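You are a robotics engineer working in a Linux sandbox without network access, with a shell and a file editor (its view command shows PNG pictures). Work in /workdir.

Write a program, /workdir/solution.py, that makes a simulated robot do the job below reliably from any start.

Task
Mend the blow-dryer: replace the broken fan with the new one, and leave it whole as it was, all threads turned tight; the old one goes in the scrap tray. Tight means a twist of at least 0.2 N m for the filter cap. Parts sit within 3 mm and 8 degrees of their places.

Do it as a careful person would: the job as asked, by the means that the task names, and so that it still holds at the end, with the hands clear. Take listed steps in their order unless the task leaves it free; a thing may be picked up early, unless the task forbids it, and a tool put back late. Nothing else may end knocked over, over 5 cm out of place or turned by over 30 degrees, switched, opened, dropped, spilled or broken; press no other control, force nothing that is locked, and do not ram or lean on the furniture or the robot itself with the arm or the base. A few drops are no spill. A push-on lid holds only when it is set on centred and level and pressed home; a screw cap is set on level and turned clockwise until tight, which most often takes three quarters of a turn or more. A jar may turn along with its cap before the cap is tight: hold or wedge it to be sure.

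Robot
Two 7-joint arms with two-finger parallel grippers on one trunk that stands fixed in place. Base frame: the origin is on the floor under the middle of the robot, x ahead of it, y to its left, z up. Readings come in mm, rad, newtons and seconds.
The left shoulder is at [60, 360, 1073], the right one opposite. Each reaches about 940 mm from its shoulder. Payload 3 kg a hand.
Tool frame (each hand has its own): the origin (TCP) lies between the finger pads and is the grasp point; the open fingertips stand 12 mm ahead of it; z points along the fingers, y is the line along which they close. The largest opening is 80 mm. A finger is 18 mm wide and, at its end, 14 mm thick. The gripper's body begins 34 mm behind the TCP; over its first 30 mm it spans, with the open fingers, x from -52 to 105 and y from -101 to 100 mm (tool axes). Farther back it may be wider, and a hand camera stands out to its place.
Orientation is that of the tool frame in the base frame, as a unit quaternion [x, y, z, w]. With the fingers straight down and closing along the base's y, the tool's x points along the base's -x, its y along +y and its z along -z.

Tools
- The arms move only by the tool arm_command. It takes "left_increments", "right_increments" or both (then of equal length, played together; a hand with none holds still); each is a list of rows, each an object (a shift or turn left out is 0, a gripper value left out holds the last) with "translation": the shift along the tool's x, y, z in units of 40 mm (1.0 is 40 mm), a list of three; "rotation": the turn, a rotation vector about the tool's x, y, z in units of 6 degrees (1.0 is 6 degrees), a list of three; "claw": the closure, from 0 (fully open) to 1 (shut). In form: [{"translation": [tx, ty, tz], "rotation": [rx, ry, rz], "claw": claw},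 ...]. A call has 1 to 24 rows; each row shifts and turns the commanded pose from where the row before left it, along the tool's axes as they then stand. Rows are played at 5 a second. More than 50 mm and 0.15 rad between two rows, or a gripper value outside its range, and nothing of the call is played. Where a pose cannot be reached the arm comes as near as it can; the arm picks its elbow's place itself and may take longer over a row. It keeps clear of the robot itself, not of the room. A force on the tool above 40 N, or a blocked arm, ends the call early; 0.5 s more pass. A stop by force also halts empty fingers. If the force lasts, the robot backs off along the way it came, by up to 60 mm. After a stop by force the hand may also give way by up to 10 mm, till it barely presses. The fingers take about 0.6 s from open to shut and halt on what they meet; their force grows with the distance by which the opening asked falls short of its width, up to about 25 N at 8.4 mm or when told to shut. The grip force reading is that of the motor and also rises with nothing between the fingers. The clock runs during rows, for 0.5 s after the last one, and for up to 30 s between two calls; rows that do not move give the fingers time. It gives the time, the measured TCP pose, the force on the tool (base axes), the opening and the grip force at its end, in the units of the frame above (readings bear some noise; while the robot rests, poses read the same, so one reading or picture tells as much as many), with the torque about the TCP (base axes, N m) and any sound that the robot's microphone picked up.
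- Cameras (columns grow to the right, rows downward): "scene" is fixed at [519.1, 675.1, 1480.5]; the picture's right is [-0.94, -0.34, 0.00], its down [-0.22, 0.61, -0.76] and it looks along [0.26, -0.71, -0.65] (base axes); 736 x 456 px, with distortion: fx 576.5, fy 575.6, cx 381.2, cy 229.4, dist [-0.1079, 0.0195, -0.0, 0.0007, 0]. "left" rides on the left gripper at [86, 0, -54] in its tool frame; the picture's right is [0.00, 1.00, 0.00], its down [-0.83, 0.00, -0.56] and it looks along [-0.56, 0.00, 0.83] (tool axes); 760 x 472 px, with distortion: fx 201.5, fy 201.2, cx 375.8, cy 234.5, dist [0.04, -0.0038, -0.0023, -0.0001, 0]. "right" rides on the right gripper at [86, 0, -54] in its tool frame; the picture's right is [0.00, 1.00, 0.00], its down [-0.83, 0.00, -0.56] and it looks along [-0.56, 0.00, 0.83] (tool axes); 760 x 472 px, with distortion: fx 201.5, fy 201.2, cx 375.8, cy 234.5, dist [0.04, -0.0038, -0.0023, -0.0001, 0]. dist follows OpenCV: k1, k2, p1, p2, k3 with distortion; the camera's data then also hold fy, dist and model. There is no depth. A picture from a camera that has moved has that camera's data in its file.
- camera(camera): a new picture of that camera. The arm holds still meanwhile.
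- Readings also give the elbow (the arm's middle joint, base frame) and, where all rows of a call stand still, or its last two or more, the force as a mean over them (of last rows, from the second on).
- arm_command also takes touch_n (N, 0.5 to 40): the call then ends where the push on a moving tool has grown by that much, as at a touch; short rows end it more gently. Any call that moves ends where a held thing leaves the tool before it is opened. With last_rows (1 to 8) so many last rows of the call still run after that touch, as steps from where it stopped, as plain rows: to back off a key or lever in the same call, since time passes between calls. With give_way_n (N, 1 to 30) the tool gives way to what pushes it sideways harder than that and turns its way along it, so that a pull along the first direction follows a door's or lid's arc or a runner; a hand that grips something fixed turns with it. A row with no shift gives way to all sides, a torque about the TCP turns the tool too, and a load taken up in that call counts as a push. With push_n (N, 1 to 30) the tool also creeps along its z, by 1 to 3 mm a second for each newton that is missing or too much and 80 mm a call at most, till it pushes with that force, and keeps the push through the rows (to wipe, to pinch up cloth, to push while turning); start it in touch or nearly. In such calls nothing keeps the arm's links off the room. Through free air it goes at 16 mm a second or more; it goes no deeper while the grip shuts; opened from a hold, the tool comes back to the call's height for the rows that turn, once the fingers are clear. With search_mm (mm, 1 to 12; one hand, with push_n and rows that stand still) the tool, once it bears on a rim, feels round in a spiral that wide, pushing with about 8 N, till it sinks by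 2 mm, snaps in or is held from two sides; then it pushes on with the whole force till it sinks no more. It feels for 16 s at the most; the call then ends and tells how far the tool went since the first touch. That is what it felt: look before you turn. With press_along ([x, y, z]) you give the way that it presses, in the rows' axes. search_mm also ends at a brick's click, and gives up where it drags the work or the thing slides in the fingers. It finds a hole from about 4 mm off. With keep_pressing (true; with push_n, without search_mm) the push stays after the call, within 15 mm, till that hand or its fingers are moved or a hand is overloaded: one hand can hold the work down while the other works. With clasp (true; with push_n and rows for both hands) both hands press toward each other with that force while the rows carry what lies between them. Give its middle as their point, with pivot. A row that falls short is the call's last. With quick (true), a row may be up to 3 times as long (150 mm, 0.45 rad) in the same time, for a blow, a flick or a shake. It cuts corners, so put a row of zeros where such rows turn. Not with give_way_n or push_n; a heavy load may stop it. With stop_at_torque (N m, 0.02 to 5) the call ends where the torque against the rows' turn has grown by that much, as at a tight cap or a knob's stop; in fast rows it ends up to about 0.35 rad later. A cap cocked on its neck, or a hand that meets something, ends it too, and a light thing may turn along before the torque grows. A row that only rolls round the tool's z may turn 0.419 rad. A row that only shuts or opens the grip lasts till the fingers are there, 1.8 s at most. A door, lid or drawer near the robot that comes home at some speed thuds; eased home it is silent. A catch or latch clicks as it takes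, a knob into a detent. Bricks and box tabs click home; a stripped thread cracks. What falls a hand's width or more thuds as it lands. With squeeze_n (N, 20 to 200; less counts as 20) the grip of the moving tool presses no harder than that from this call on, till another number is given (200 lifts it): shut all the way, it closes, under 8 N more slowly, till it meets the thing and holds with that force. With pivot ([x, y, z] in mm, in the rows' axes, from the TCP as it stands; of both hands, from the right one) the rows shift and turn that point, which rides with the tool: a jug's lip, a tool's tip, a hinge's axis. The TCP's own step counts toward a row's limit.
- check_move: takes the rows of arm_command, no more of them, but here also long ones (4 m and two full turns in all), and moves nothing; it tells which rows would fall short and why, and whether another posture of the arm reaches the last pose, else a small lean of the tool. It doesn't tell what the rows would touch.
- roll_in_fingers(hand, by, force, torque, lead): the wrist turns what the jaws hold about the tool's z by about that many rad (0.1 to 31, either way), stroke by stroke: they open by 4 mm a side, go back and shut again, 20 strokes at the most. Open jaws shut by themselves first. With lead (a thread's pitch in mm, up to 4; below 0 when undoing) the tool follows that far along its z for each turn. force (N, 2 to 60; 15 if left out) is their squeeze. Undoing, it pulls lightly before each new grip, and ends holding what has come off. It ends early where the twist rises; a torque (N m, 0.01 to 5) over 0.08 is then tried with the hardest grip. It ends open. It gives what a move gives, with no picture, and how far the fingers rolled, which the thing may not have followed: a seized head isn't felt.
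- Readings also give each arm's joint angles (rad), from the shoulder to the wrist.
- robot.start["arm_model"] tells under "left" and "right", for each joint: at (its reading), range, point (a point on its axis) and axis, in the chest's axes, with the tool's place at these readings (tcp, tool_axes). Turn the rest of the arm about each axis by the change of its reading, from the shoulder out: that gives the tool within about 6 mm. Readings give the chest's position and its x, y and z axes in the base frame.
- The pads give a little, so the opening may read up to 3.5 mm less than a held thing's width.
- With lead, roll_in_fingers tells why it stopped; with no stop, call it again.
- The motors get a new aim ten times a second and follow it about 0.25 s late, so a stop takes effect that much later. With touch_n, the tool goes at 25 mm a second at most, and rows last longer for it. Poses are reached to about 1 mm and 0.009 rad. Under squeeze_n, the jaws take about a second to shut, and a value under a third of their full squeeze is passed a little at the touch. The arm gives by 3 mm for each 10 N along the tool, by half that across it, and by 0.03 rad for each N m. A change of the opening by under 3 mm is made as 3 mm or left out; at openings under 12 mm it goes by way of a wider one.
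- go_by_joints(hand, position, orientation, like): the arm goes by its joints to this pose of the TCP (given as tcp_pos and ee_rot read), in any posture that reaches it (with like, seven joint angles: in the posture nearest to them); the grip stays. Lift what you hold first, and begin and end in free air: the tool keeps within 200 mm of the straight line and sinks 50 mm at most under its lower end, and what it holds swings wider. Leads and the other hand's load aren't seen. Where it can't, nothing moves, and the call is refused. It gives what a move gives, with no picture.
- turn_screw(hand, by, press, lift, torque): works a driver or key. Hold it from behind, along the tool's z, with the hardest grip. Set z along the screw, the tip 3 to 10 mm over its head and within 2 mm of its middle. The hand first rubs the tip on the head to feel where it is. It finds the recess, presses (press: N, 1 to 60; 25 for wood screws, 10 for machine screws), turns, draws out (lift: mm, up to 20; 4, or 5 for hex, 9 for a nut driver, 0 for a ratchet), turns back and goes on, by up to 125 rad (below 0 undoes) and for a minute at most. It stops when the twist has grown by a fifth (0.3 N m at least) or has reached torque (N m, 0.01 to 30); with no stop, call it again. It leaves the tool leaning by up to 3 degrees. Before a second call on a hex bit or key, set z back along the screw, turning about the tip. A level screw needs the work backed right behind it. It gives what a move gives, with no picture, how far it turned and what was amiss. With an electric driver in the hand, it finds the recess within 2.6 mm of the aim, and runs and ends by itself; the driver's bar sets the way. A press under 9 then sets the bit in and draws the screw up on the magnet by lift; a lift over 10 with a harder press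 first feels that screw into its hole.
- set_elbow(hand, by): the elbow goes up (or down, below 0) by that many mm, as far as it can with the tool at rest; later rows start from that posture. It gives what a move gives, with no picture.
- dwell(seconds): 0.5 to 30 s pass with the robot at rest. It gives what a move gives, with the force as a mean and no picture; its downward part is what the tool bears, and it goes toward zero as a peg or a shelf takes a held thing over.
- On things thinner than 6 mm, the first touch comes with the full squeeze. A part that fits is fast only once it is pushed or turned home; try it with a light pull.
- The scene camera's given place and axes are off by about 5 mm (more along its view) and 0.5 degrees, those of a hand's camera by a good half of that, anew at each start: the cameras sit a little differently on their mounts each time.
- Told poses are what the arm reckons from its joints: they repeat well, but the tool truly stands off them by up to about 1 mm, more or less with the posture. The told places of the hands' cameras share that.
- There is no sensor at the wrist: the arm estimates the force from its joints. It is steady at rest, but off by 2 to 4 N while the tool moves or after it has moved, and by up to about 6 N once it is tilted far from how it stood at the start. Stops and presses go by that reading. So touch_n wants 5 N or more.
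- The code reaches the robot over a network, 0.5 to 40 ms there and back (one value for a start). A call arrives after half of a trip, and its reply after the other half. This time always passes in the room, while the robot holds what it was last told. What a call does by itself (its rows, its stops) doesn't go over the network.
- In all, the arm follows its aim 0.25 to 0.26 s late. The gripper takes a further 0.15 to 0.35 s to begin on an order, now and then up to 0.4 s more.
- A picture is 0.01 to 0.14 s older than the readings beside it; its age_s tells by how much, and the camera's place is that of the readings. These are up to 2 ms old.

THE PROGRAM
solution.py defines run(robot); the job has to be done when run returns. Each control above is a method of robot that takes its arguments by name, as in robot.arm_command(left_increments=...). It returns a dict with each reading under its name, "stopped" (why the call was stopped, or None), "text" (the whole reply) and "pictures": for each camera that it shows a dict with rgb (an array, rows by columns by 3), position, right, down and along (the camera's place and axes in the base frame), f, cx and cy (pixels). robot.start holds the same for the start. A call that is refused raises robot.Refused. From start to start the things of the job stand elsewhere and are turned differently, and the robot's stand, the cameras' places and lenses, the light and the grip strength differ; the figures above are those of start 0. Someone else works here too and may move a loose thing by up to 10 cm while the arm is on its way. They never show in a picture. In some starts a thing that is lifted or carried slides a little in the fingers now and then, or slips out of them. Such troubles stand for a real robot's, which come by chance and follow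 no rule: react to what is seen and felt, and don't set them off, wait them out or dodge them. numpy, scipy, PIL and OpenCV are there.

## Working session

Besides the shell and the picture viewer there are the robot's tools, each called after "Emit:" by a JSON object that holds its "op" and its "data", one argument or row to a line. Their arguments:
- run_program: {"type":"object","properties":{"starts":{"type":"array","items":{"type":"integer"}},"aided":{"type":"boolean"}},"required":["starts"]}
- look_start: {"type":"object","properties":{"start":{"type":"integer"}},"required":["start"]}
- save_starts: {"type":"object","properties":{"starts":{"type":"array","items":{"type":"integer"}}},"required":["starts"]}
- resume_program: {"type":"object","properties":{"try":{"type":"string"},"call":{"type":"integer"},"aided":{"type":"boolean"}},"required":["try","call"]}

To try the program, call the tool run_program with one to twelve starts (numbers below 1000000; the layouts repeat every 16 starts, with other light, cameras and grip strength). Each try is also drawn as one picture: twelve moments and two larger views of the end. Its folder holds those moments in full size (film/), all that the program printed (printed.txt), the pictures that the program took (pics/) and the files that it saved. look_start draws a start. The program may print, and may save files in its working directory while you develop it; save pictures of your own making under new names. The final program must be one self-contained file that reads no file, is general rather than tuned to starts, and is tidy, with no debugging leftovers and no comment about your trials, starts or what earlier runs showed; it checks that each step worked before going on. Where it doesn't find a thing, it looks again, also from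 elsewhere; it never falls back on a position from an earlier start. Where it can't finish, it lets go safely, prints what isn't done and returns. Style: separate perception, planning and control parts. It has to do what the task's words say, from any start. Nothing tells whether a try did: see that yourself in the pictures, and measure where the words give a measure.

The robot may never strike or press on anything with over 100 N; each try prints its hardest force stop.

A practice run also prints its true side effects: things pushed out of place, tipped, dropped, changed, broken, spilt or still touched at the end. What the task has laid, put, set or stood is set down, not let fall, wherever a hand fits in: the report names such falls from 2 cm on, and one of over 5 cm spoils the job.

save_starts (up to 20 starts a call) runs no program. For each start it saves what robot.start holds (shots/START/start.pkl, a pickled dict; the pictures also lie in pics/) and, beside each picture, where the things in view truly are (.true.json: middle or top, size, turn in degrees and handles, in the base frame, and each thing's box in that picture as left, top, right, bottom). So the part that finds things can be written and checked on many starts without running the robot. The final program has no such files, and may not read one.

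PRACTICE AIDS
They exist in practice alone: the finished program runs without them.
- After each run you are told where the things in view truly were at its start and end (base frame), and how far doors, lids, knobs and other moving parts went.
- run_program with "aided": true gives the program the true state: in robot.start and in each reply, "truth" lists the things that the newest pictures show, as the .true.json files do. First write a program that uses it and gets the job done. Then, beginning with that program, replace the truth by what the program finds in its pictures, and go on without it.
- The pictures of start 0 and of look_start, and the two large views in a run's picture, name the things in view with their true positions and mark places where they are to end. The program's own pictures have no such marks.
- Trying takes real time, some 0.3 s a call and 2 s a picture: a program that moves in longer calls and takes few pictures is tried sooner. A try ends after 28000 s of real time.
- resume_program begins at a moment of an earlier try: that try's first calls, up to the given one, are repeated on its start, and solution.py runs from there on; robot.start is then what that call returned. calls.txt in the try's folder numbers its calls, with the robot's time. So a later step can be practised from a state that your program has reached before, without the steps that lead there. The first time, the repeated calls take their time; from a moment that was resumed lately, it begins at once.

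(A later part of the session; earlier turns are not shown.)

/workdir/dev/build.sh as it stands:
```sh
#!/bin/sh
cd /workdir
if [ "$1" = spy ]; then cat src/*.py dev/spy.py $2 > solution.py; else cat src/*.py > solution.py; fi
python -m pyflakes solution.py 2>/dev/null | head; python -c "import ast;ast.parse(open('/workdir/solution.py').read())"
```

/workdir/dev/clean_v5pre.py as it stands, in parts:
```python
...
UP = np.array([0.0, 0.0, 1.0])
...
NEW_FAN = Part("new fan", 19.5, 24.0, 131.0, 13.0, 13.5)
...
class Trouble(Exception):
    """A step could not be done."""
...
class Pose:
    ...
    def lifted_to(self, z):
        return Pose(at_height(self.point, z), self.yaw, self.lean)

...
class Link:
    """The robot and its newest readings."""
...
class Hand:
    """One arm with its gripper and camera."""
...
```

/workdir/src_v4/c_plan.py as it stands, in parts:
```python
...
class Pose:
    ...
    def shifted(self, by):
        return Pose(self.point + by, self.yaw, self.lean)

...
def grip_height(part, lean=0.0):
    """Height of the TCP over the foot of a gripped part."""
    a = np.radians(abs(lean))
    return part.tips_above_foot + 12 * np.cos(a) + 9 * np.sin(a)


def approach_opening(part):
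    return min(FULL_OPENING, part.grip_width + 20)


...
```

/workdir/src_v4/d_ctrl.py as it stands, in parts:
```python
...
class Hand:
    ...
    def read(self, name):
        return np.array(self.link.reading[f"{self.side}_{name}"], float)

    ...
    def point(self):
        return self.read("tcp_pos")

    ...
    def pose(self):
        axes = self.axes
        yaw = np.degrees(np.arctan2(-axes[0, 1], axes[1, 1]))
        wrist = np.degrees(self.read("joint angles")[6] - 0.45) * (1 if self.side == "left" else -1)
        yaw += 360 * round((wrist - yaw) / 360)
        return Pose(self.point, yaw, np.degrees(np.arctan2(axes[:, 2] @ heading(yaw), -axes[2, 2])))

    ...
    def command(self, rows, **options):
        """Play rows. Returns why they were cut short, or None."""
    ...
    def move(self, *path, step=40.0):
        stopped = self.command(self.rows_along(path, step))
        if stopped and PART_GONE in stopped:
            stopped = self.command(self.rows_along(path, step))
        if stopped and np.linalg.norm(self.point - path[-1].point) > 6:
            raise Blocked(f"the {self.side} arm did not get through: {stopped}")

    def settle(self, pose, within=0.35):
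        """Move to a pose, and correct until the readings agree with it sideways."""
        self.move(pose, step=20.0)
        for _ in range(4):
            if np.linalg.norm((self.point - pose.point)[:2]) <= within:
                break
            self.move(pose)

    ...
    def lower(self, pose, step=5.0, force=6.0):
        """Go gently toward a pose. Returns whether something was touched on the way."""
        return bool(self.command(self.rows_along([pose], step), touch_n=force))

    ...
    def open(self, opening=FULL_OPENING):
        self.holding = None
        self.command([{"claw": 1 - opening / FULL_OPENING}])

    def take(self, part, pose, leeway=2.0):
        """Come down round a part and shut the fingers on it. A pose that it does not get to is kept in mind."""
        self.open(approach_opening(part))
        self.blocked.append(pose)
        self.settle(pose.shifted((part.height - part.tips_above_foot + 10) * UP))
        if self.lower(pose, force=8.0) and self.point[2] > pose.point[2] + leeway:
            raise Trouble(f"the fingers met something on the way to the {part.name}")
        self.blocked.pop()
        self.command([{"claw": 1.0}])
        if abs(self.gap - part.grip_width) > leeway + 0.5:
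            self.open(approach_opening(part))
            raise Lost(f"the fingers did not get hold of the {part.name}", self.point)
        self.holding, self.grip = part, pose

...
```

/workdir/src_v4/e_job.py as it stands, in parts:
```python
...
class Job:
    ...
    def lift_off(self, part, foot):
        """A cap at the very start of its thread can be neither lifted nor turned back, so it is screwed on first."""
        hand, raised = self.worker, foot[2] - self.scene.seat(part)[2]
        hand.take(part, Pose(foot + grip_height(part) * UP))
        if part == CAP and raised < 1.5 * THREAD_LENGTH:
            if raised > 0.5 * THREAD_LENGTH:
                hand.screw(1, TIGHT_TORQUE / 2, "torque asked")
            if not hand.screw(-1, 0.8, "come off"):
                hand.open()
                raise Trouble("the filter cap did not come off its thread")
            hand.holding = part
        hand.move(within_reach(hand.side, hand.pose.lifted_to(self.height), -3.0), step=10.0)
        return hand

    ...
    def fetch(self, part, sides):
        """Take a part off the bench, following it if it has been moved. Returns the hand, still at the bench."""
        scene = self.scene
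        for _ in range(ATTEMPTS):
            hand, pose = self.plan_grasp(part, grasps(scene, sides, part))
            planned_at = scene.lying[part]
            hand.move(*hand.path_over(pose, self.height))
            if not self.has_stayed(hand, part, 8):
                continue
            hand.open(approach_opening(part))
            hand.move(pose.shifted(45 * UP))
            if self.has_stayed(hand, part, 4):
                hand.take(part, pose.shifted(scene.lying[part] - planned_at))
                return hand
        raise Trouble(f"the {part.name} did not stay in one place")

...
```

Emit:
{"op": "run_program", "data": {
  "starts": [105,107,109],
  "aided": true
}}

```text
start 105: the program ran to its end; ended at 450 s after 255 calls; force stops 0; side effects: none; picture: runs/047_start105/film.png
truly, at the start (base frame, mm): new fan middle [645.0, 60.0, 752.0], turned -91.0 degrees; filter cap middle [728.0, 12.0, 884.0], turned -25.0 degrees; scrap tray top [758.0, -118.0, 744.0], turned -90.0 degrees; little pot middle [613.0, -256.0, 753.0], turned -90.0 degrees; little pot middle [613.0, -336.0, 753.0], turned -90.0 degrees; little funnel middle [703.0, -216.0, 762.0], turned -90.0 degrees; square lotion bottle middle [708.0, -283.0, 779.0], turned -82.0 degrees; cord inlet middle [596.0, 255.0, 750.0], turned -90.0 degrees; top shell middle [730.0, 298.0, 763.0], turned -90.0 degrees; capacitor middle [588.0, 335.0, 750.0], turned -90.0 degrees; blow-dryer body middle [750.0, 58.0, 813.0], turned -25.0 degrees; cold shot button middle [666.0, 406.0, 750.0], turned -90.0 degrees; switch block middle [596.0, 407.0, 750.0], turned -90.0 degrees; square shampoo bottle middle [788.0, -216.0, 779.0], turned -82.0 degrees
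truly, at the end (base frame, mm): lint basket middle [728.0, 13.0, 883.0], turned -26.0 degrees; filter cap middle [728.0, 13.0, 884.0], turned -26.0 degrees; broken fan middle [750.0, -118.0, 756.0], turned -105.0 degrees; scrap tray top [759.0, -118.0, 744.0], turned -90.0 degrees; capacitor middle [588.0, 335.0, 750.0], turned -90.0 degrees; switch block middle [596.0, 407.0, 750.0], turned -90.0 degrees; little pot middle [613.0, -336.0, 753.0], turned -90.0 degrees; cord inlet middle [596.0, 255.0, 750.0], turned -90.0 degrees; little pot middle [613.0, -256.0, 753.0], turned -90.0 degrees; pot lid middle [613.0, -506.0, 746.0], turned -90.0 degrees; cold shot button middle [666.0, 406.0, 750.0], turned -90.0 degrees; square lotion bottle middle [708.0, -283.0, 779.0], turned -82.0 degrees; bottom shell middle [690.0, 493.0, 771.0], turned -90.0 degrees; kit caddy middle [738.0, -421.0, 754.0], turned -90.0 degrees; little funnel middle [703.0, -216.0, 762.0], turned -90.0 degrees; top shell middle [730.0, 298.0, 763.0], turned -90.0 degrees
Trying again, because the lint basket has slid in the fingers.
The blow-dryer is mended.

start 107: the program ran to its end; ended at 430 s after 266 calls; force stops 0; side effects: none; picture: runs/047_start107/film.png
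truly, at the start (base frame, mm): new fan middle [670.0, 233.0, 752.0], turned -92.0 degrees; filter cap middle [728.0, 62.0, 884.0], turned -25.0 degrees; scrap tray top [614.0, 75.0, 744.0], turned -7.0 degrees; cord inlet middle [596.0, 305.0, 750.0], turned -90.0 degrees; capacitor middle [588.0, 385.0, 750.0], turned -90.0 degrees; little funnel middle [703.0, -166.0, 762.0], turned -90.0 degrees; square lotion bottle middle [708.0, -233.0, 779.0], turned -82.0 degrees; little pot middle [613.0, -206.0, 753.0], turned -90.0 degrees; switch block middle [596.0, 457.0, 750.0], turned -90.0 degrees; square shampoo bottle middle [788.0, -166.0, 779.0], turned -82.0 degrees; scrap tray middle [614.0, 75.0, 753.0], turned -7.0 degrees; little pot middle [613.0, -286.0, 753.0], turned -90.0 degrees; square spray bottle middle [788.0, -233.0, 779.0], turned -82.0 degrees; blow-dryer body middle [750.0, 108.0, 813.0], turned -25.0 degrees; cold shot button middle [666.0, 456.0, 750.0], turned -90.0 degrees; top shell middle [730.0, 348.0, 763.0], turned -90.0 degrees
truly, at the end (base frame, mm): lint basket middle [728.0, 63.0, 883.0], turned -23.0 degrees; filter cap middle [728.0, 62.0, 884.0], turned -23.0 degrees; broken fan middle [614.0, 75.0, 756.0], turned -94.0 degrees; scrap tray top [614.0, 75.0, 744.0], turned -7.0 degrees; capacitor middle [588.0, 385.0, 750.0], turned -90.0 degrees; cord inlet middle [596.0, 305.0, 750.0], turned -90.0 degrees; pot lid middle [613.0, -456.0, 746.0], turned -90.0 degrees; little pot middle [613.0, -286.0, 753.0], turned -90.0 degrees; cold shot button middle [666.0, 456.0, 750.0], turned -90.0 degrees; little pot middle [613.0, -206.0, 753.0], turned -90.0 degrees; square lotion bottle middle [708.0, -233.0, 779.0], turned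 -82.0 degrees; kit caddy middle [738.0, -371.0, 754.0], turned -90.0 degrees; bottle cap middle [708.0, -506.0, 748.0], turned -90.0 degrees; top shell middle [730.0, 348.0, 763.0], turned -90.0 degrees; bottom shell middle [690.0, 543.0, 771.0], turned -90.0 degrees; little funnel middle [703.0, -166.0, 762.0], turned -90.0 degrees
Trying again, because the new fan has slid in the fingers.
Trying again, because the fingers did not get hold of the new fan.
The blow-dryer is mended.

start 109: the program ran to its end; ended at 445 s after 245 calls; force stops 0; side effects: none; picture: runs/047_start109/film.png
truly, at the start (base frame, mm): new fan middle [707.0, 249.0, 752.0], turned -74.0 degrees; filter cap middle [778.0, 112.0, 884.0], turned -25.0 degrees; scrap tray top [808.0, -18.0, 744.0], turned -90.0 degrees; cord inlet middle [646.0, 355.0, 750.0], turned -90.0 degrees; little pot middle [663.0, -156.0, 753.0], turned -90.0 degrees; capacitor middle [638.0, 435.0, 750.0], turned -90.0 degrees; little funnel middle [753.0, -116.0, 762.0], turned -90.0 degrees; square lotion bottle middle [758.0, -183.0, 779.0], turned -82.0 degrees; little pot middle [663.0, -236.0, 753.0], turned -90.0 degrees
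truly, at the end (base frame, mm): lint basket middle [778.0, 114.0, 883.0], turned -25.0 degrees; filter cap middle [778.0, 113.0, 884.0], turned -27.0 degrees; broken fan middle [805.0, -34.0, 756.0], turned -74.0 degrees; scrap tray top [809.0, -18.0, 744.0], turned -90.0 degrees; capacitor middle [638.0, 435.0, 750.0], turned -90.0 degrees; cord inlet middle [646.0, 355.0, 750.0], turned -90.0 degrees; pot lid middle [663.0, -406.0, 746.0], turned -90.0 degrees; switch block middle [646.0, 507.0, 750.0], turned -90.0 degrees; little pot middle [663.0, -236.0, 753.0], turned -90.0 degrees; cold shot button middle [716.0, 507.0, 750.0], turned -90.0 degrees; bottle cap middle [758.0, -456.0, 748.0], turned -90.0 degrees; little pot middle [663.0, -156.0, 753.0], turned -90.0 degrees; kit caddy middle [788.0, -321.0, 754.0], turned -90.0 degrees; top shell middle [780.0, 398.0, 763.0], turned -90.0 degrees; square lotion bottle middle [758.0, -183.0, 779.0], turned -82.0 degrees
Trying again, because the fingers did not get hold of the filter cap.
The blow-dryer is mended.
```

```bash
cd /workdir; for s in 105 107 109; do echo == $s; cut -c1-260 runs/047_start$s/log.txt | grep -v "check:" | grep -n -i -E "TROUBLE|plan_grasp|None|find_standing|inhand|find_held" | head -60; done
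```

```text
== 105
5:26 find_standing new fan [643.9  59.1 739.7] err [-1.1 -0.9 -0.3] tilt 0 q 0.38 0.9s
11:49 find_standing filter cap [627.  -48.6 739.7] err [-1.   0.4 -0.3] tilt 0 q 0.37 0.1s
16:69 find_standing lint basket [677.2 141.7 739.7] err [-0.8 -0.3 -0.3] tilt 0 q 0.33 0.1s
23:97    inhand scrap-broken [ 4.9  0.  16.2] tilt 14 gap 12.6
25:99    inhand scrap-broken [ 3.8 -0.4 15.9] tilt 14 gap 12.6
29:106 find_standing broken fan [ 752.1 -119.3  739.7] err [ 2.1 -1.3 -4.3] tilt 0 q 0.44 0.0s
31:114 plan_grasp new fan -> ('left', Pose(point=array([643.9,  59.1, 765.2]), yaw=-35, lean=0))
32:116 find_standing new fan [644.9  60.3 739.7] err [-0.1  0.3 -0.3] tilt 0 q 0.49 0.1s
33:119 find_standing new fan [645.   59.8 739.7] err [-0.  -0.2 -0.3] tilt 0 q 0.40 0.1s
34:130    inhand puton-insert-new [-1.  -0.6 12.8] tilt 1 gap 12.9
35:130 find_held new fan [-0.9 -0.4 24.9] ref [-0.8  0.  24.9] q 0.31 0.0s
39:149 plan_grasp lint basket -> ('left', Pose(point=array([677.2, 141.7, 768.2]), yaw=-60, lean=0))
40:151 find_standing lint basket [677.9 142.9 739.7] err [-0.1  0.9 -0.3] tilt 0 q 0.35 0.1s
41:154 find_standing lint basket [677.7 144.2 739.7] err [-0.3  2.2 -0.3] tilt 0 q 0.28 0.1s
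42:165    inhand puton-insert-lint [-1.6  0.   8.1] tilt 0 gap 44.5
43:165 find_held lint basket [-2.4  0.1 27.7] ref [ 0.8  0.  27.9] q 0.30 0.3s
44:165 TROUBLE the lint basket has slid in the fingers
49:187 find_standing filter cap [626.9 -49.  739.7] err [-1.1  0.  -0.3] tilt 0 q 0.40 0.4s
50:187 find_standing broken fan [ 752.  -119.8  739.7] err [ 2.  -1.8 -4.3] tilt 0 q 0.37 0.2s
53:200 plan_grasp lint basket -> ('left', Pose(point=array([649.9, 121.4, 768.2]), yaw=0, lean=0))
54:202 find_standing lint basket [649.3 121.1 739.7] err [-0.7  0.1 -0.3] tilt 0 q 0.34 0.1s
55:205 find_standing lint basket [648.5 122.4 739.7] err [-1.5  1.4 -0.3] tilt 0 q 0.32 0.1s
56:216    inhand puton-insert-lint [-0.9 -0.2  9.1] tilt 1 gap 44.5
57:216 find_held lint basket [-1.2 -0.3 27.9] ref [ 0.1 -0.  28.6] q 0.30 0.2s
60:230 plan_grasp filter cap -> ('left', Pose(point=array([626.9, -49. , 776.7]), yaw=0, lean=0))
61:232 find_standing filter cap [627.1 -48.1 739.7] err [-0.9  0.9 -0.3] tilt 0 q 0.44 0.1s
62:235 find_standing filter cap [627.2 -47.8 739.7] err [-0.8  1.2 -0.3] tilt 0 q 0.37 0.1s
63:242    inhand puton-insert-filter [-0.5 -0.  11. ] tilt 0 gap 58.5
64:242 find_held filter cap [-0.6  0.1 36.5] ref [-0.1  0.  36.9] q 0.43 0.1s
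68:255 END 450.2 {'new fan': ([728.0, 13.0, 883.0], 0), 'filter cap': ([728.0, 13.0, 884.0], 0), 'scrap tray': ([759.0, -118.0, 744.0], None), 'bottle cap': ([708.0, -556.0, 748.0], 0), 'lint basket': ([728.0, 13.0, 883.0], 0), 'broken fan': ([750.0, -118.0, 756.
== 107
5:26 find_standing new fan [669.6 233.2 739.6] err [-0.4  0.2 -0.4] tilt 0 q 0.33 0.9s
11:45 find_standing filter cap [716.9 -58.6 739.6] err [-1.1 -0.6 -0.4] tilt 0 q 0.47 0.1s
16:67 find_standing lint basket [617.1 -49.5 739.6] err [-0.9 -0.5 -0.4] tilt 0 q 0.44 0.1s
23:94    inhand scrap-broken [ 3.7  0.2 15.8] tilt 0 gap 12.4
25:96    inhand scrap-broken [ 3.3  0.2 16. ] tilt 0 gap 12.4
29:103 find_standing broken fan [617.   74.3 739.6] err [ 3.  -0.7 -4.4] tilt 0 q 0.39 0.1s
31:111 plan_grasp new fan -> ('left', Pose(point=array([669.6, 233.2, 765.1]), yaw=-90, lean=0))
32:113 find_standing new fan [669.5 230.5 739.6] err [-0.5 -2.5 -0.4] tilt 0 q 0.40 0.1s
33:116 find_standing new fan [669.3 228.4 739.6] err [-0.7 -4.6 -0.4] tilt 0 q 0.45 0.1s
34:123    inhand puton-insert-new [ 2.7  0.7 13.8] tilt 1 gap 12.8
35:123 find_held new fan [ 3.4  0.1 26.2] ref [-0.2 -0.  26.2] q 0.35 0.0s
36:123 TROUBLE the new fan has slid in the fingers
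41:145 find_standing filter cap [717.8 -58.  739.6] err [-0.2  0.  -0.4] tilt 0 q 0.50 0.5s
42:145 find_standing lint basket [618.2 -48.  739.6] err [ 0.2  1.  -0.4] tilt 0 q 0.33 0.4s
43:145 find_standing broken fan [614.   74.1 739.6] err [ 0.  -0.9 -4.4] tilt 0 q 0.30 0.3s
44:145 find_standing new fan [634.1 192.6 739.6] err [-0.9  0.6 -0.4] tilt 0 q 0.35 0.8s
45:146 plan_grasp new fan -> ('left', Pose(point=array([634.1, 192.6, 765.1]), yaw=0, lean=0))
46:148 find_standing new fan [635.  191.  739.6] err [-0.  -1.  -0.4] tilt 0 q 0.48 0.1s
47:151 find_standing new fan [636.2 190.  739.6] err [ 0.2 -4.  -0.4] tilt 0 q 0.50 0.1s
48:160 TROUBLE the fingers did not get hold of the new fan
50:176 find_standing filter cap [717.8 -58.  739.6] err [-0.2  0.  -0.4] tilt 0 q 0.50 0.5s
51:176 find_standing lint basket [618.1 -48.  739.6] err [ 0.1  1.  -0.4] tilt 0 q 0.32 0.4s
52:176 find_standing broken fan [613.9  73.6 739.6] err [-0.1 -1.4 -4.4] tilt 0 q 0.30 0.3s
53:176 find_standing new fan [672.4 249.9 739.6] err [ 0.4 -0.1 -0.4] tilt 0 q 0.32 0.8s
54:177 plan_grasp new fan -> ('left', Pose(point=array([672.4, 249.9, 765.1]), yaw=30, lean=0))
55:179 find_standing new fan [672.6 249.4 739.6] err [ 0.6 -0.6 -0.4] tilt 0 q 0.49 0.1s
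56:182 find_standing new fan [672.8 249.8 739.6] err [ 0.8 -0.2 -0.4] tilt 0 q 0.46 0.1s
57:189    inhand puton-insert-new [ 1.   0.8 13.3] tilt 0 gap 12.6
58:189 find_held new fan [ 1.4 -0.2 26. ] ref [ 0.4  0.  26. ] q 0.39 0.0s
62:208 plan_grasp lint basket -> ('left', Pose(point=array([618.1, -48. , 768.1]), yaw=20, lean=0))
63:210 find_standing lint basket [617.9 -50.5 739.6] err [-0.1 -1.5 -0.4] tilt 0 q 0.43 0.1s
64:213 find_standing lint basket [618.  -50.3 739.6] err [-0.  -1.3 -0.4] tilt 0 q 0.38 0.1s
65:223    inhand puton-insert-lint [-0.4  0.6  9.4] tilt 0 gap 45.2
66:223 find_held lint basket [ 0.9  0.1 28.4] ref [-0.2  0.  29.4] q 0.34 0.3s
69:234 plan_grasp filter cap -> ('left', Pose(point=array([717.8, -58. , 776.6]), yaw=-45, lean=0))
70:236 find_standing filter cap [717.6 -58.4 739.6] err [-0.4 -0.4 -0.4] tilt 0 q 0.48 0.1s
71:239 find_standing filter cap [718.  -59.3 739.6] err [-0.  -1.3 -0.4] tilt 0 q 0.52 0.1s
72:250    inhand puton-insert-filter [-0.1  1.2 10.8] tilt 1 gap 58.4
73:250 find_held filter cap [ 0.4 -0.2 36.8] ref [-0.2 -0.  37.2] q 0.46 0.1s
77:266 END 430.1 {'new fan': ([728.0, 62.0, 883.0], 0), 'filter cap': ([728.0, 62.0, 884.0], 0), 'scrap tray': ([614.0, 75.0, 744.0], None), 'bottle cap': ([708.0, -506.0, 748.0], 0), 'lint basket': ([728.0, 63.0, 883.0], 0), 'broken fan': ([614.0, 75.0, 756.0], 
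== 109
5:26 find_standing new fan [706.9 248.5 740. ] err [-0.1 -0.5  0. ] tilt 0 q 0.41 0.9s
11:49 find_standing filter cap [678.2  52.1 740. ] err [0.2 0.1 0. ] tilt 0 q 0.39 0.1s
16:70 find_standing lint basket [667.5 163.5 740. ] err [-0.5  1.5  0. ] tilt 0 q 0.35 0.1s
23:96    inhand scrap-broken [ 7.  -0.3 14.2] tilt 0 gap 13.0
25:98    inhand scrap-broken [ 7.  -0.4 14.5] tilt 0 gap 13.0
29:105 find_standing broken fan [807.2 -33.6 740. ] err [ 2.2  0.4 -4. ] tilt 0 q 0.39 0.0s
31:113 plan_grasp new fan -> ('left', Pose(point=array([706.9, 248.5, 765.5]), yaw=0, lean=0))
32:115 find_standing new fan [707.2 250.  740. ] err [0.2 1.  0. ] tilt 0 q 0.47 0.1s
33:118 find_standing new fan [708.7 249.5 740. ] err [1.7 0.5 0. ] tilt 0 q 0.44 0.1s
34:126    inhand puton-insert-new [ 1.1 -0.8 14.1] tilt 1 gap 12.7
35:126 find_held new fan [ 1.4  0.2 26.2] ref [ 0.3 -0.  26.2] q 0.33 0.0s
39:148 plan_grasp lint basket -> ('left', Pose(point=array([667.5, 163.5, 768.5]), yaw=-25, lean=0))
40:150 find_standing lint basket [667.4 163.7 740. ] err [-0.6  1.7  0. ] tilt 0 q 0.43 0.1s
41:153 find_standing lint basket [667.5 162.7 740. ] err [-0.5  0.7  0. ] tilt 0 q 0.39 0.1s
42:163    inhand puton-insert-lint [ 0.1 -0.6  8.9] tilt 0 gap 45.0
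43:163 find_held lint basket [-0.9 -0.2 27.7] ref [ 0.4 -0.  28.1] q 0.36 0.3s
46:174 plan_grasp filter cap -> ('left', Pose(point=array([678.2,  52.1, 777. ]), yaw=0, lean=0))
47:176 find_standing filter cap [677.5  52.4 740. ] err [-0.5  0.4  0. ] tilt 0 q 0.45 0.1s
48:179 find_standing filter cap [678.2  51.8 740. ] err [ 0.2 -0.2  0. ] tilt 0 q 0.39 0.1s
49:187 TROUBLE the fingers did not get hold of the filter cap
51:203 find_standing broken fan [805.4 -35.  740. ] err [ 0.4 -1.  -4. ] tilt 0 q 0.46 0.2s
54:216 plan_grasp filter cap -> ('left', Pose(point=array([626.5,  87.7, 777. ]), yaw=0, lean=0))
55:218 find_standing filter cap [626.1  87.8 740. ] err [-0.9  0.8  0. ] tilt 0 q 0.46 0.1s
56:221 find_standing filter cap [626.6  87.7 740. ] err [-0.4  0.7  0. ] tilt 0 q 0.48 0.1s
57:232    inhand puton-insert-filter [ 0.1 -1.  11.4] tilt 1 gap 58.3
58:232 find_held filter cap [ 0.1  0.1 36.9] ref [-0.1  0.  37.8] q 0.46 0.1s
62:245 END 444.7 {'new fan': ([778.0, 113.0, 883.0], 0), 'filter cap': ([778.0, 113.0, 884.0], 0), 'scrap tray': ([809.0, -18.0, 744.0], None), 'bottle cap': ([758.0, -456.0, 748.0], 0), 'lint basket': ([778.0, 114.0, 883.0], 0), 'broken fan': ([805.0, -34.0, 756
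```

```bash
cd /workdir; cat > solution.py <<'EOF'
import numpy as np
def run(robot):
    s=robot.start
    print(s['text'][:200])
    for k in ('left_tcp_pos','left_ee_rot','left_wrist_force','left_finger_gap','left_elbow'): print(k,s[k])
    for c in ('left','scene','right'):
        r=robot.camera(camera=c)
        if c=='scene':
            for t in r.get('truth') or []:
                if any(w in t['name'] for w in('fan','basket','cap','body','shell')): print(t['name'],t.get('centre'),t.get('tilt'))
EOF
sed -n 108,135p runs/046_start109/calls.txt | cut -c1-200
```

```text
108 202.3 s camera
109 202.7 s check_move
110 204.4 s arm_command
111 204.4 s camera
112 205.8 s arm_command
113 207.3 s arm_command
114 207.3 s camera
115 207.6 s check_move
116 209.3 s arm_command
117 209.3 s camera
118 211.9 s check_move
119 213.5 s arm_command
120 213.5 s camera
121 214.2 s arm_command
122 215.7 s arm_command
123 215.7 s camera
124 216.5 s arm_command
125 217.4 s arm_command
126 219.2 s arm_command
127 220.6 s arm_command
128 223.0 s arm_command
129 226.3 s arm_command
130 226.3 s camera
131 227.9 s arm_command
132 227.9 s camera
133 229.3 s arm_command
134 229.3 s camera
135 232.0 s arm_command
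```

Emit:
{"op": "resume_program", "data": {
  "try": "046_start109",
  "call": 126,
  "aided": true
}}

```text
start 109: the program ran to its end; ended at 219 s after 3 calls; force stops 1, the hardest at 40 N; side effects: none; picture: runs/048_start109/film.png
truly, at the start (base frame, mm): new fan middle [707.0, 249.0, 752.0], turned -74.0 degrees; filter cap middle [778.0, 112.0, 884.0], turned -25.0 degrees; scrap tray top [808.0, -18.0, 744.0], turned -90.0 degrees; cord inlet middle [646.0, 355.0, 750.0], turned -90.0 degrees; little pot middle [663.0, -156.0, 753.0], turned -90.0 degrees; capacitor middle [638.0, 435.0, 750.0], turned -90.0 degrees; little funnel middle [753.0, -116.0, 762.0], turned -90.0 degrees; square lotion bottle middle [758.0, -183.0, 779.0], turned -82.0 degrees; little pot middle [663.0, -236.0, 753.0], turned -90.0 degrees
truly, at the end (base frame, mm): lint basket middle [668.0, 162.0, 759.0], turned -65.0 degrees; new fan middle [787.0, 248.0, 752.0], turned -72.0 degrees; filter cap middle [678.0, 52.0, 766.0], turned -27.0 degrees; broken fan middle [805.0, -33.0, 756.0], turned -75.0 degrees; scrap tray top [809.0, -18.0, 744.0], turned -90.0 degrees; blow-dryer body middle [800.0, 159.0, 813.0], turned -25.0 degrees; top shell middle [780.0, 398.0, 763.0], turned -90.0 degrees; dryer repair leaflet middle [986.0, 117.0, 873.0], turned -91.0 degrees; cord inlet middle [646.0, 355.0, 750.0], turned -90.0 degrees; capacitor middle [638.0, 435.0, 750.0], turned -90.0 degrees; scrap tray middle [809.0, -18.0, 753.0], turned -90.0 degrees; cold shot button middle [716.0, 507.0, 750.0], turned -90.0 degrees; pot lid middle [663.0, -406.0, 746.0], turned -90.0 degrees; switch block middle [646.0, 507.0, 750.0], turned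 -90.0 degrees; little pot middle [663.0, -236.0, 753.0], turned -90.0 degrees; bottom shell middle [740.0, 593.0, 771.0], turned -90.0 degrees
time: 219.2
left_tcp_pos: [786.4, 247.8, 970.9]
left_ee_rot: [0.044, 0.953, -0.014, 0.299]
left_wrist_force: [-1.8, 0.7, 0.6]
left_torque: [-0.02, -0.21, 0.0]
left_finger_gap: 33.2
left_gripper_force:
left_tcp_pos [786.4, 247.8, 970.9]
left_ee_rot [0.044, 0.953, -0.014, 0.299]
left_wrist_force [-1.8, 0.7, 0.6]
left_finger_gap 33.2
left_elbow [287.1, 381.0, 1306.9]
lint basket [668.0, 162.0, 759.0] 0
new fan [787.0, 248.0, 752.0] 0
filter cap [678.0, 52.0, 766.0] 0
broken fan [805.0, -33.0, 756.0] 0
blow-dryer body [800.0, 159.0, 813.0] 0
top shell [780.0, 398.0, 763.0] 0
capacitor [638.0, 435.0, 750.0] 0
bottom shell [740.0, 593.0, 771.0] 0
```

Emit:
{"op": "resume_program", "data": {
  "try": "046_start109",
  "call": 125,
  "aided": true
}}

```text
start 109: the program ran to its end; ended at 217 s after 3 calls; force stops 1, the hardest at 40 N; side effects: none; picture: runs/049_start109/film.png
truly, at the start (base frame, mm): new fan middle [707.0, 249.0, 752.0], turned -74.0 degrees; filter cap middle [778.0, 112.0, 884.0], turned -25.0 degrees; scrap tray top [808.0, -18.0, 744.0], turned -90.0 degrees; cord inlet middle [646.0, 355.0, 750.0], turned -90.0 degrees; little pot middle [663.0, -156.0, 753.0], turned -90.0 degrees; capacitor middle [638.0, 435.0, 750.0], turned -90.0 degrees; little funnel middle [753.0, -116.0, 762.0], turned -90.0 degrees; square lotion bottle middle [758.0, -183.0, 779.0], turned -82.0 degrees; little pot middle [663.0, -236.0, 753.0], turned -90.0 degrees
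truly, at the end (base frame, mm): lint basket middle [668.0, 162.0, 759.0], turned -65.0 degrees; new fan middle [787.0, 248.0, 752.0], turned -72.0 degrees; filter cap middle [678.0, 52.0, 766.0], turned -27.0 degrees; broken fan middle [805.0, -33.0, 756.0], turned -75.0 degrees; scrap tray top [809.0, -18.0, 744.0], turned -90.0 degrees; blow-dryer body middle [800.0, 159.0, 813.0], turned -25.0 degrees; top shell middle [780.0, 398.0, 763.0], turned -90.0 degrees; cord inlet middle [646.0, 355.0, 750.0], turned -90.0 degrees; dryer repair leaflet middle [986.0, 117.0, 873.0], turned -91.0 degrees; capacitor middle [638.0, 435.0, 750.0], turned -90.0 degrees; scrap tray middle [809.0, -18.0, 753.0], turned -90.0 degrees; cold shot button middle [716.0, 507.0, 750.0], turned -90.0 degrees; bottom shell middle [740.0, 593.0, 771.0], turned -90.0 degrees; pot lid middle [663.0, -406.0, 746.0], turned -90.0 degrees; little funnel middle [753.0, -116.0, 762.0], turned -90.0 degrees; square shampoo bottle middle [838.0, -116.0, 779.0], turned -82.0 degrees
time: 217.4
left_tcp_pos: [786.4, 247.7, 802.9]
left_ee_rot: [0.044, 0.953, -0.014, 0.299]
left_wrist_force: [-0.8, 1.7, 1.9]
left_torque: [-0.02, -0.01, -0.03]
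left_finger_gap: 32.9
left_gripper_forc
left_tcp_pos [786.4, 247.7, 802.9]
left_ee_rot [0.044, 0.953, -0.014, 0.299]
left_wrist_force [-0.8, 1.7, 1.9]
left_finger_gap 32.9
left_elbow [352.1, 342.0, 1217.9]
lint basket [668.0, 162.0, 759.0] 0
new fan [787.0, 248.0, 752.0] 0
filter cap [678.0, 52.0, 766.0] 0
broken fan [805.0, -33.0, 756.0] 0
blow-dryer body [800.0, 159.0, 813.0] 0
top shell [780.0, 398.0, 763.0] 0
capacitor [638.0, 435.0, 750.0] 0
bottom shell [740.0, 593.0, 771.0] 0
```

```bash
cd /workdir; cat runs/046_start109/pics/126_left.json | head -40; cat runs/046_start109/pics/122_left.json | head -20; ls runs/048_start109 runs/048_start109/pics
```

```text
{"position": [690.6, 113.2, 961.5], "right": [-0.0024, 1.0, -0.0062], "down": [0.826, 0.0056, 0.5636], "along": [0.5636, -0.0038, -0.8261], "f": 201.5, "cx": 375.8, "cy": 234.5, "fy": 201.2, "dist": [0.04, -0.0038, -0.0023, -0.0001, 0], "model": "radial", "age_s": 0.044}{"position": [747.6, 193.8, 962.3], "right": [0.9391, 0.3436, 0.0003], "down": [0.2847, -0.7786, 0.5592], "along": [0.1923, -0.525, -0.829], "f": 201.5, "cx": 375.8, "cy": 234.5, "fy": 201.2, "dist": [0.04, -0.0038, -0.0023, -0.0001, 0], "model": "radial", "age_s": 0.045}runs/048_start109:
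calls.txt
film
film.png
pics
printed.txt
solution.py

runs/048_start109/pics:
147_left.json
147_left.png
148_scene.json
148_scene.png
149_right.json
149_right.png
```

```bash
cd /workdir; ls runs/049_start109/pics; python -c "
import cv2,glob
a=cv2.imread(glob.glob('runs/049_start109/pics/*scene.png')[0]); b=cv2.imread(glob.glob('runs/049_start109/pics/*left.png')[0]); c=cv2.imread(glob.glob('runs/049_start109/pics/*right.png')[0])
a=cv2.resize(a,(1104,684)); 
import numpy as np
b=cv2.resize(b,(552,343)); c=cv2.resize(c,(552,343))
cv2.imwrite('dev/v.png',np.vstack([a,np.hstack([b,c])]))"
```

```text
146_left.json
146_left.png
147_scene.json
147_scene.png
148_right.json
148_right.png
```

View /workdir/dev/v.png

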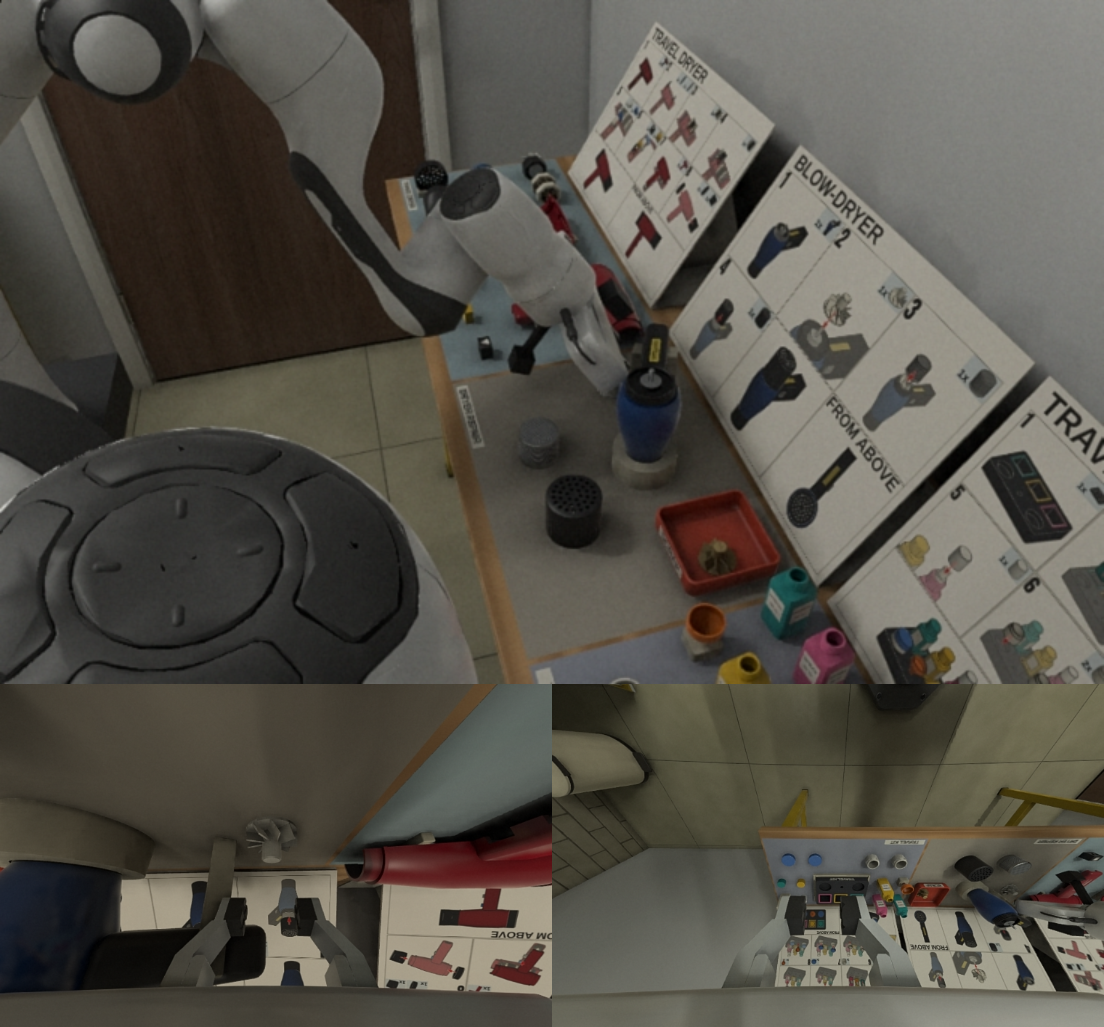

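```bash
cd /workdir; python - <<'EOF'
import re
def sub(f,a,b):
    s=open(f).read(); assert s.count(a)==1,(f,a,s.count(a)); open(f,'w').write(s.replace(a,b))
sub('src/d_ctrl.py','''    def take(self, part, pose, leeway=2.0):
        """Come down round a part and shut the fingers on it. A pose that it does not get to is kept in mind."""
        self.open(approach_opening(part))
        self.blocked.append(pose)
        self.settle(pose.shifted((part.height - part.tips_above_foot + 10) * UP))
        if self.lower(pose, force=8.0) and self.point[2] > pose.point[2] + leeway:
            raise Trouble(f"the fingers met something on the way to the {part.name}")
        self.blocked.pop()
        self.command([{"claw": 1.0}])
''','''    def come_down(self, pose, over, force=12.0, leeway=2.0):
        """Feel the way down to a height over a pose. A pose that something is in the way of is kept in mind."""
        goal = pose.shifted(over * UP)
        if self.lower(goal, force=force) and self.point[2] > goal.point[2] + leeway:
            self.blocked.append(pose)
            raise Trouble(f"the {self.side} hand met something on its way down")

    def take(self, part, pose, leeway=2.0):
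        """Come down round a part from above and shut the fingers on it."""
        self.open(approach_opening(part))
        self.come_down(pose, hover_height(part))
        self.settle(pose.shifted(hover_height(part) * UP))
        self.come_down(pose, 0.0, force=8.0, leeway=leeway)
        self.command([{"claw": 1.0}])
''')
sub('src/c_plan.py','''def approach_opening(part):
''','''def hover_height(part):
    """How far over its grip the fingertips are still clear of a part."""
    return part.height - part.tips_above_foot + 10


def approach_opening(part):
''')
sub('src/e_job.py','''        hand.take(part, Pose(foot + grip_height(part) * UP))
''','''        pose = Pose(foot + grip_height(part) * UP)
        hand.move(pose.shifted(hover_height(part) * UP), step=20.0)
        hand.take(part, pose)
''')
sub('src/e_job.py','''            hand.move(pose.shifted(45 * UP))
''','''            hand.come_down(pose, 45.0)
''')
EOF
cat dev/mkresume.py
```

```text
# python mkresume.py run call part  -> dev/t_resume.py : rebuild Job state and recover the part
from env import *
import base64,zlib
run,call,name='/workdir/runs/'+sys.argv[1],int(sys.argv[2]),sys.argv[3]
sc=scene_of(run); T={}
for s in shots(run):
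    if s.call<=call: T.update(s.T)
d={k:(np.asarray(v).tolist()) for k,v in sc.__dict__.items() if k in('axis','handle','tray','tray_yaw','mat','bare_spots','clutter','low_clutter')}
d['b']=(sc.backdrop.point.tolist(),sc.backdrop.normal.tolist())
d['lying']={n:[*T[n]['centre'][:2],float(sc.bench)] for n in('filter cap','lint basket','new fan') if T[n]['centre'][2]<800}
blob=base64.b64encode(zlib.compress(pickle.dumps(d))).decode()
open('/workdir/dev/t_resume.py','w').write(f'''
def run(robot):
    import base64,zlib,pickle
    global SPY
    SPY=Spy(robot); job=SPY.job=Job(SPY)
    d=pickle.loads(zlib.decompress(base64.b64decode("{blob}")))
    b=d.pop('b'); ly=d.pop('lying'); P={{p.name:p for p in (CAP,BASKET,NEW_FAN)}}
    sc=job.scene=Scene(**{{k:np.array(v) if isinstance(v,list) else v for k,v in d.items()}},backdrop=Plane(*map(np.array,b)))
    sc.lying={{P[n]:np.array(v) for n,v in ly.items()}}; sc.fitted=[OLD_FAN]; sc.clutter=sc.clutter.reshape(-1,3)
    job.worker=job.hands[sides_by_reach(sc.seat(CAP)+60*UP)[0]]
    first=[1]
    def step(part):
        if first: first.pop(); raise Lost('resumed',sc.axis+(-200,0,0))
    try:
        for h in job.hands.values(): h.open()
        job.persist(step,{name}); print('ok',sc.lying[{name}])
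    except Exception: print(traceback.format_exc()[-400:])
    job.withdraw(); SPY.log('END',0)
''')
```

```bash
cd /workdir; cat > dev/t_109.py <<'EOF'

def run(robot):
    hand=Hand(Link(robot),'left'); print(hand.pose)
    pose=Pose(np.array([786.4,247.7,768.5]),-5,35)
    try:
        hand.open(33); hand.come_down(pose,45.0); print('45 ok',hand.point,hand.read('wrist_force'))
        hand.take(NEW_FAN,pose); print('took')
    except Trouble as t: print(t,hand.point,hand.read('wrist_force'),hand.link.reading['stopped'])
    hand.move(hand.pose.lifted_to(970)); print(hand.point)
EOF
cat src/*.py dev/t_109.py > solution.py
```

```text
(no output)
```

Emit:
{"op": "resume_program", "data": {
  "try": "046_start109",
  "call": 120,
  "aided": true
}}

```text
start 109: the program ran to its end; ended at 222 s after 4 calls; force stops 0; side effects: none; picture: runs/050_start109/film.png
truly, at the start (base frame, mm): new fan middle [707.0, 249.0, 752.0], turned -74.0 degrees; filter cap middle [778.0, 112.0, 884.0], turned -25.0 degrees; scrap tray top [808.0, -18.0, 744.0], turned -90.0 degrees; cord inlet middle [646.0, 355.0, 750.0], turned -90.0 degrees; little pot middle [663.0, -156.0, 753.0], turned -90.0 degrees; capacitor middle [638.0, 435.0, 750.0], turned -90.0 degrees; little funnel middle [753.0, -116.0, 762.0], turned -90.0 degrees; square lotion bottle middle [758.0, -183.0, 779.0], turned -82.0 degrees; little pot middle [663.0, -236.0, 753.0], turned -90.0 degrees
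truly, at the end (base frame, mm): lint basket middle [668.0, 162.0, 759.0], turned -65.0 degrees; new fan middle [787.0, 248.0, 752.0], turned -72.0 degrees; filter cap middle [678.0, 52.0, 766.0], turned -27.0 degrees; broken fan middle [805.0, -33.0, 756.0], turned -75.0 degrees; scrap tray top [809.0, -18.0, 744.0], turned -90.0 degrees; blow-dryer body middle [800.0, 159.0, 813.0], turned -25.0 degrees; top shell middle [780.0, 398.0, 763.0], turned -90.0 degrees; dryer repair leaflet middle [986.0, 117.0, 873.0], turned -91.0 degrees; cord inlet middle [646.0, 355.0, 750.0], turned -90.0 degrees; capacitor middle [638.0, 435.0, 750.0], turned -90.0 degrees; scrap tray middle [809.0, -18.0, 753.0], turned -90.0 degrees; cold shot button middle [716.0, 507.0, 750.0], turned -90.0 degrees; pot lid middle [663.0, -406.0, 746.0], turned -90.0 degrees; switch block middle [646.0, 507.0, 750.0], turned -90.0 degrees; little pot middle [663.0, -236.0, 753.0], turned -90.0 degrees; bottom shell middle [740.0, 593.0, 771.0], turned -90.0 degrees
Pose(point=array([786.4, 247.4, 969.8]), yaw=np.float64(-5.2264933446321535), lean=np.float64(35.08210785932562))
the left hand met something on its way down [786.6 246.6 840.7] [-1.2 -0.4  3. ] stopped in row 5 (left hand): the force on the tool changed by as much as was asked; the commanded pose now lies on the row's line, as far along as the tool got
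[787.2 246.5 968.2]
```

```bash
cd /workdir; dev/build.sh; python dev/lint.py; cp solution.py dev/clean_v5.py; rm -f dev/clean_v5pre.py; cp -r src src_v5; wc -l solution.py
```

```text
unused numpy 12
undefined set()
long [] lines 1711
1711 solution.py
```

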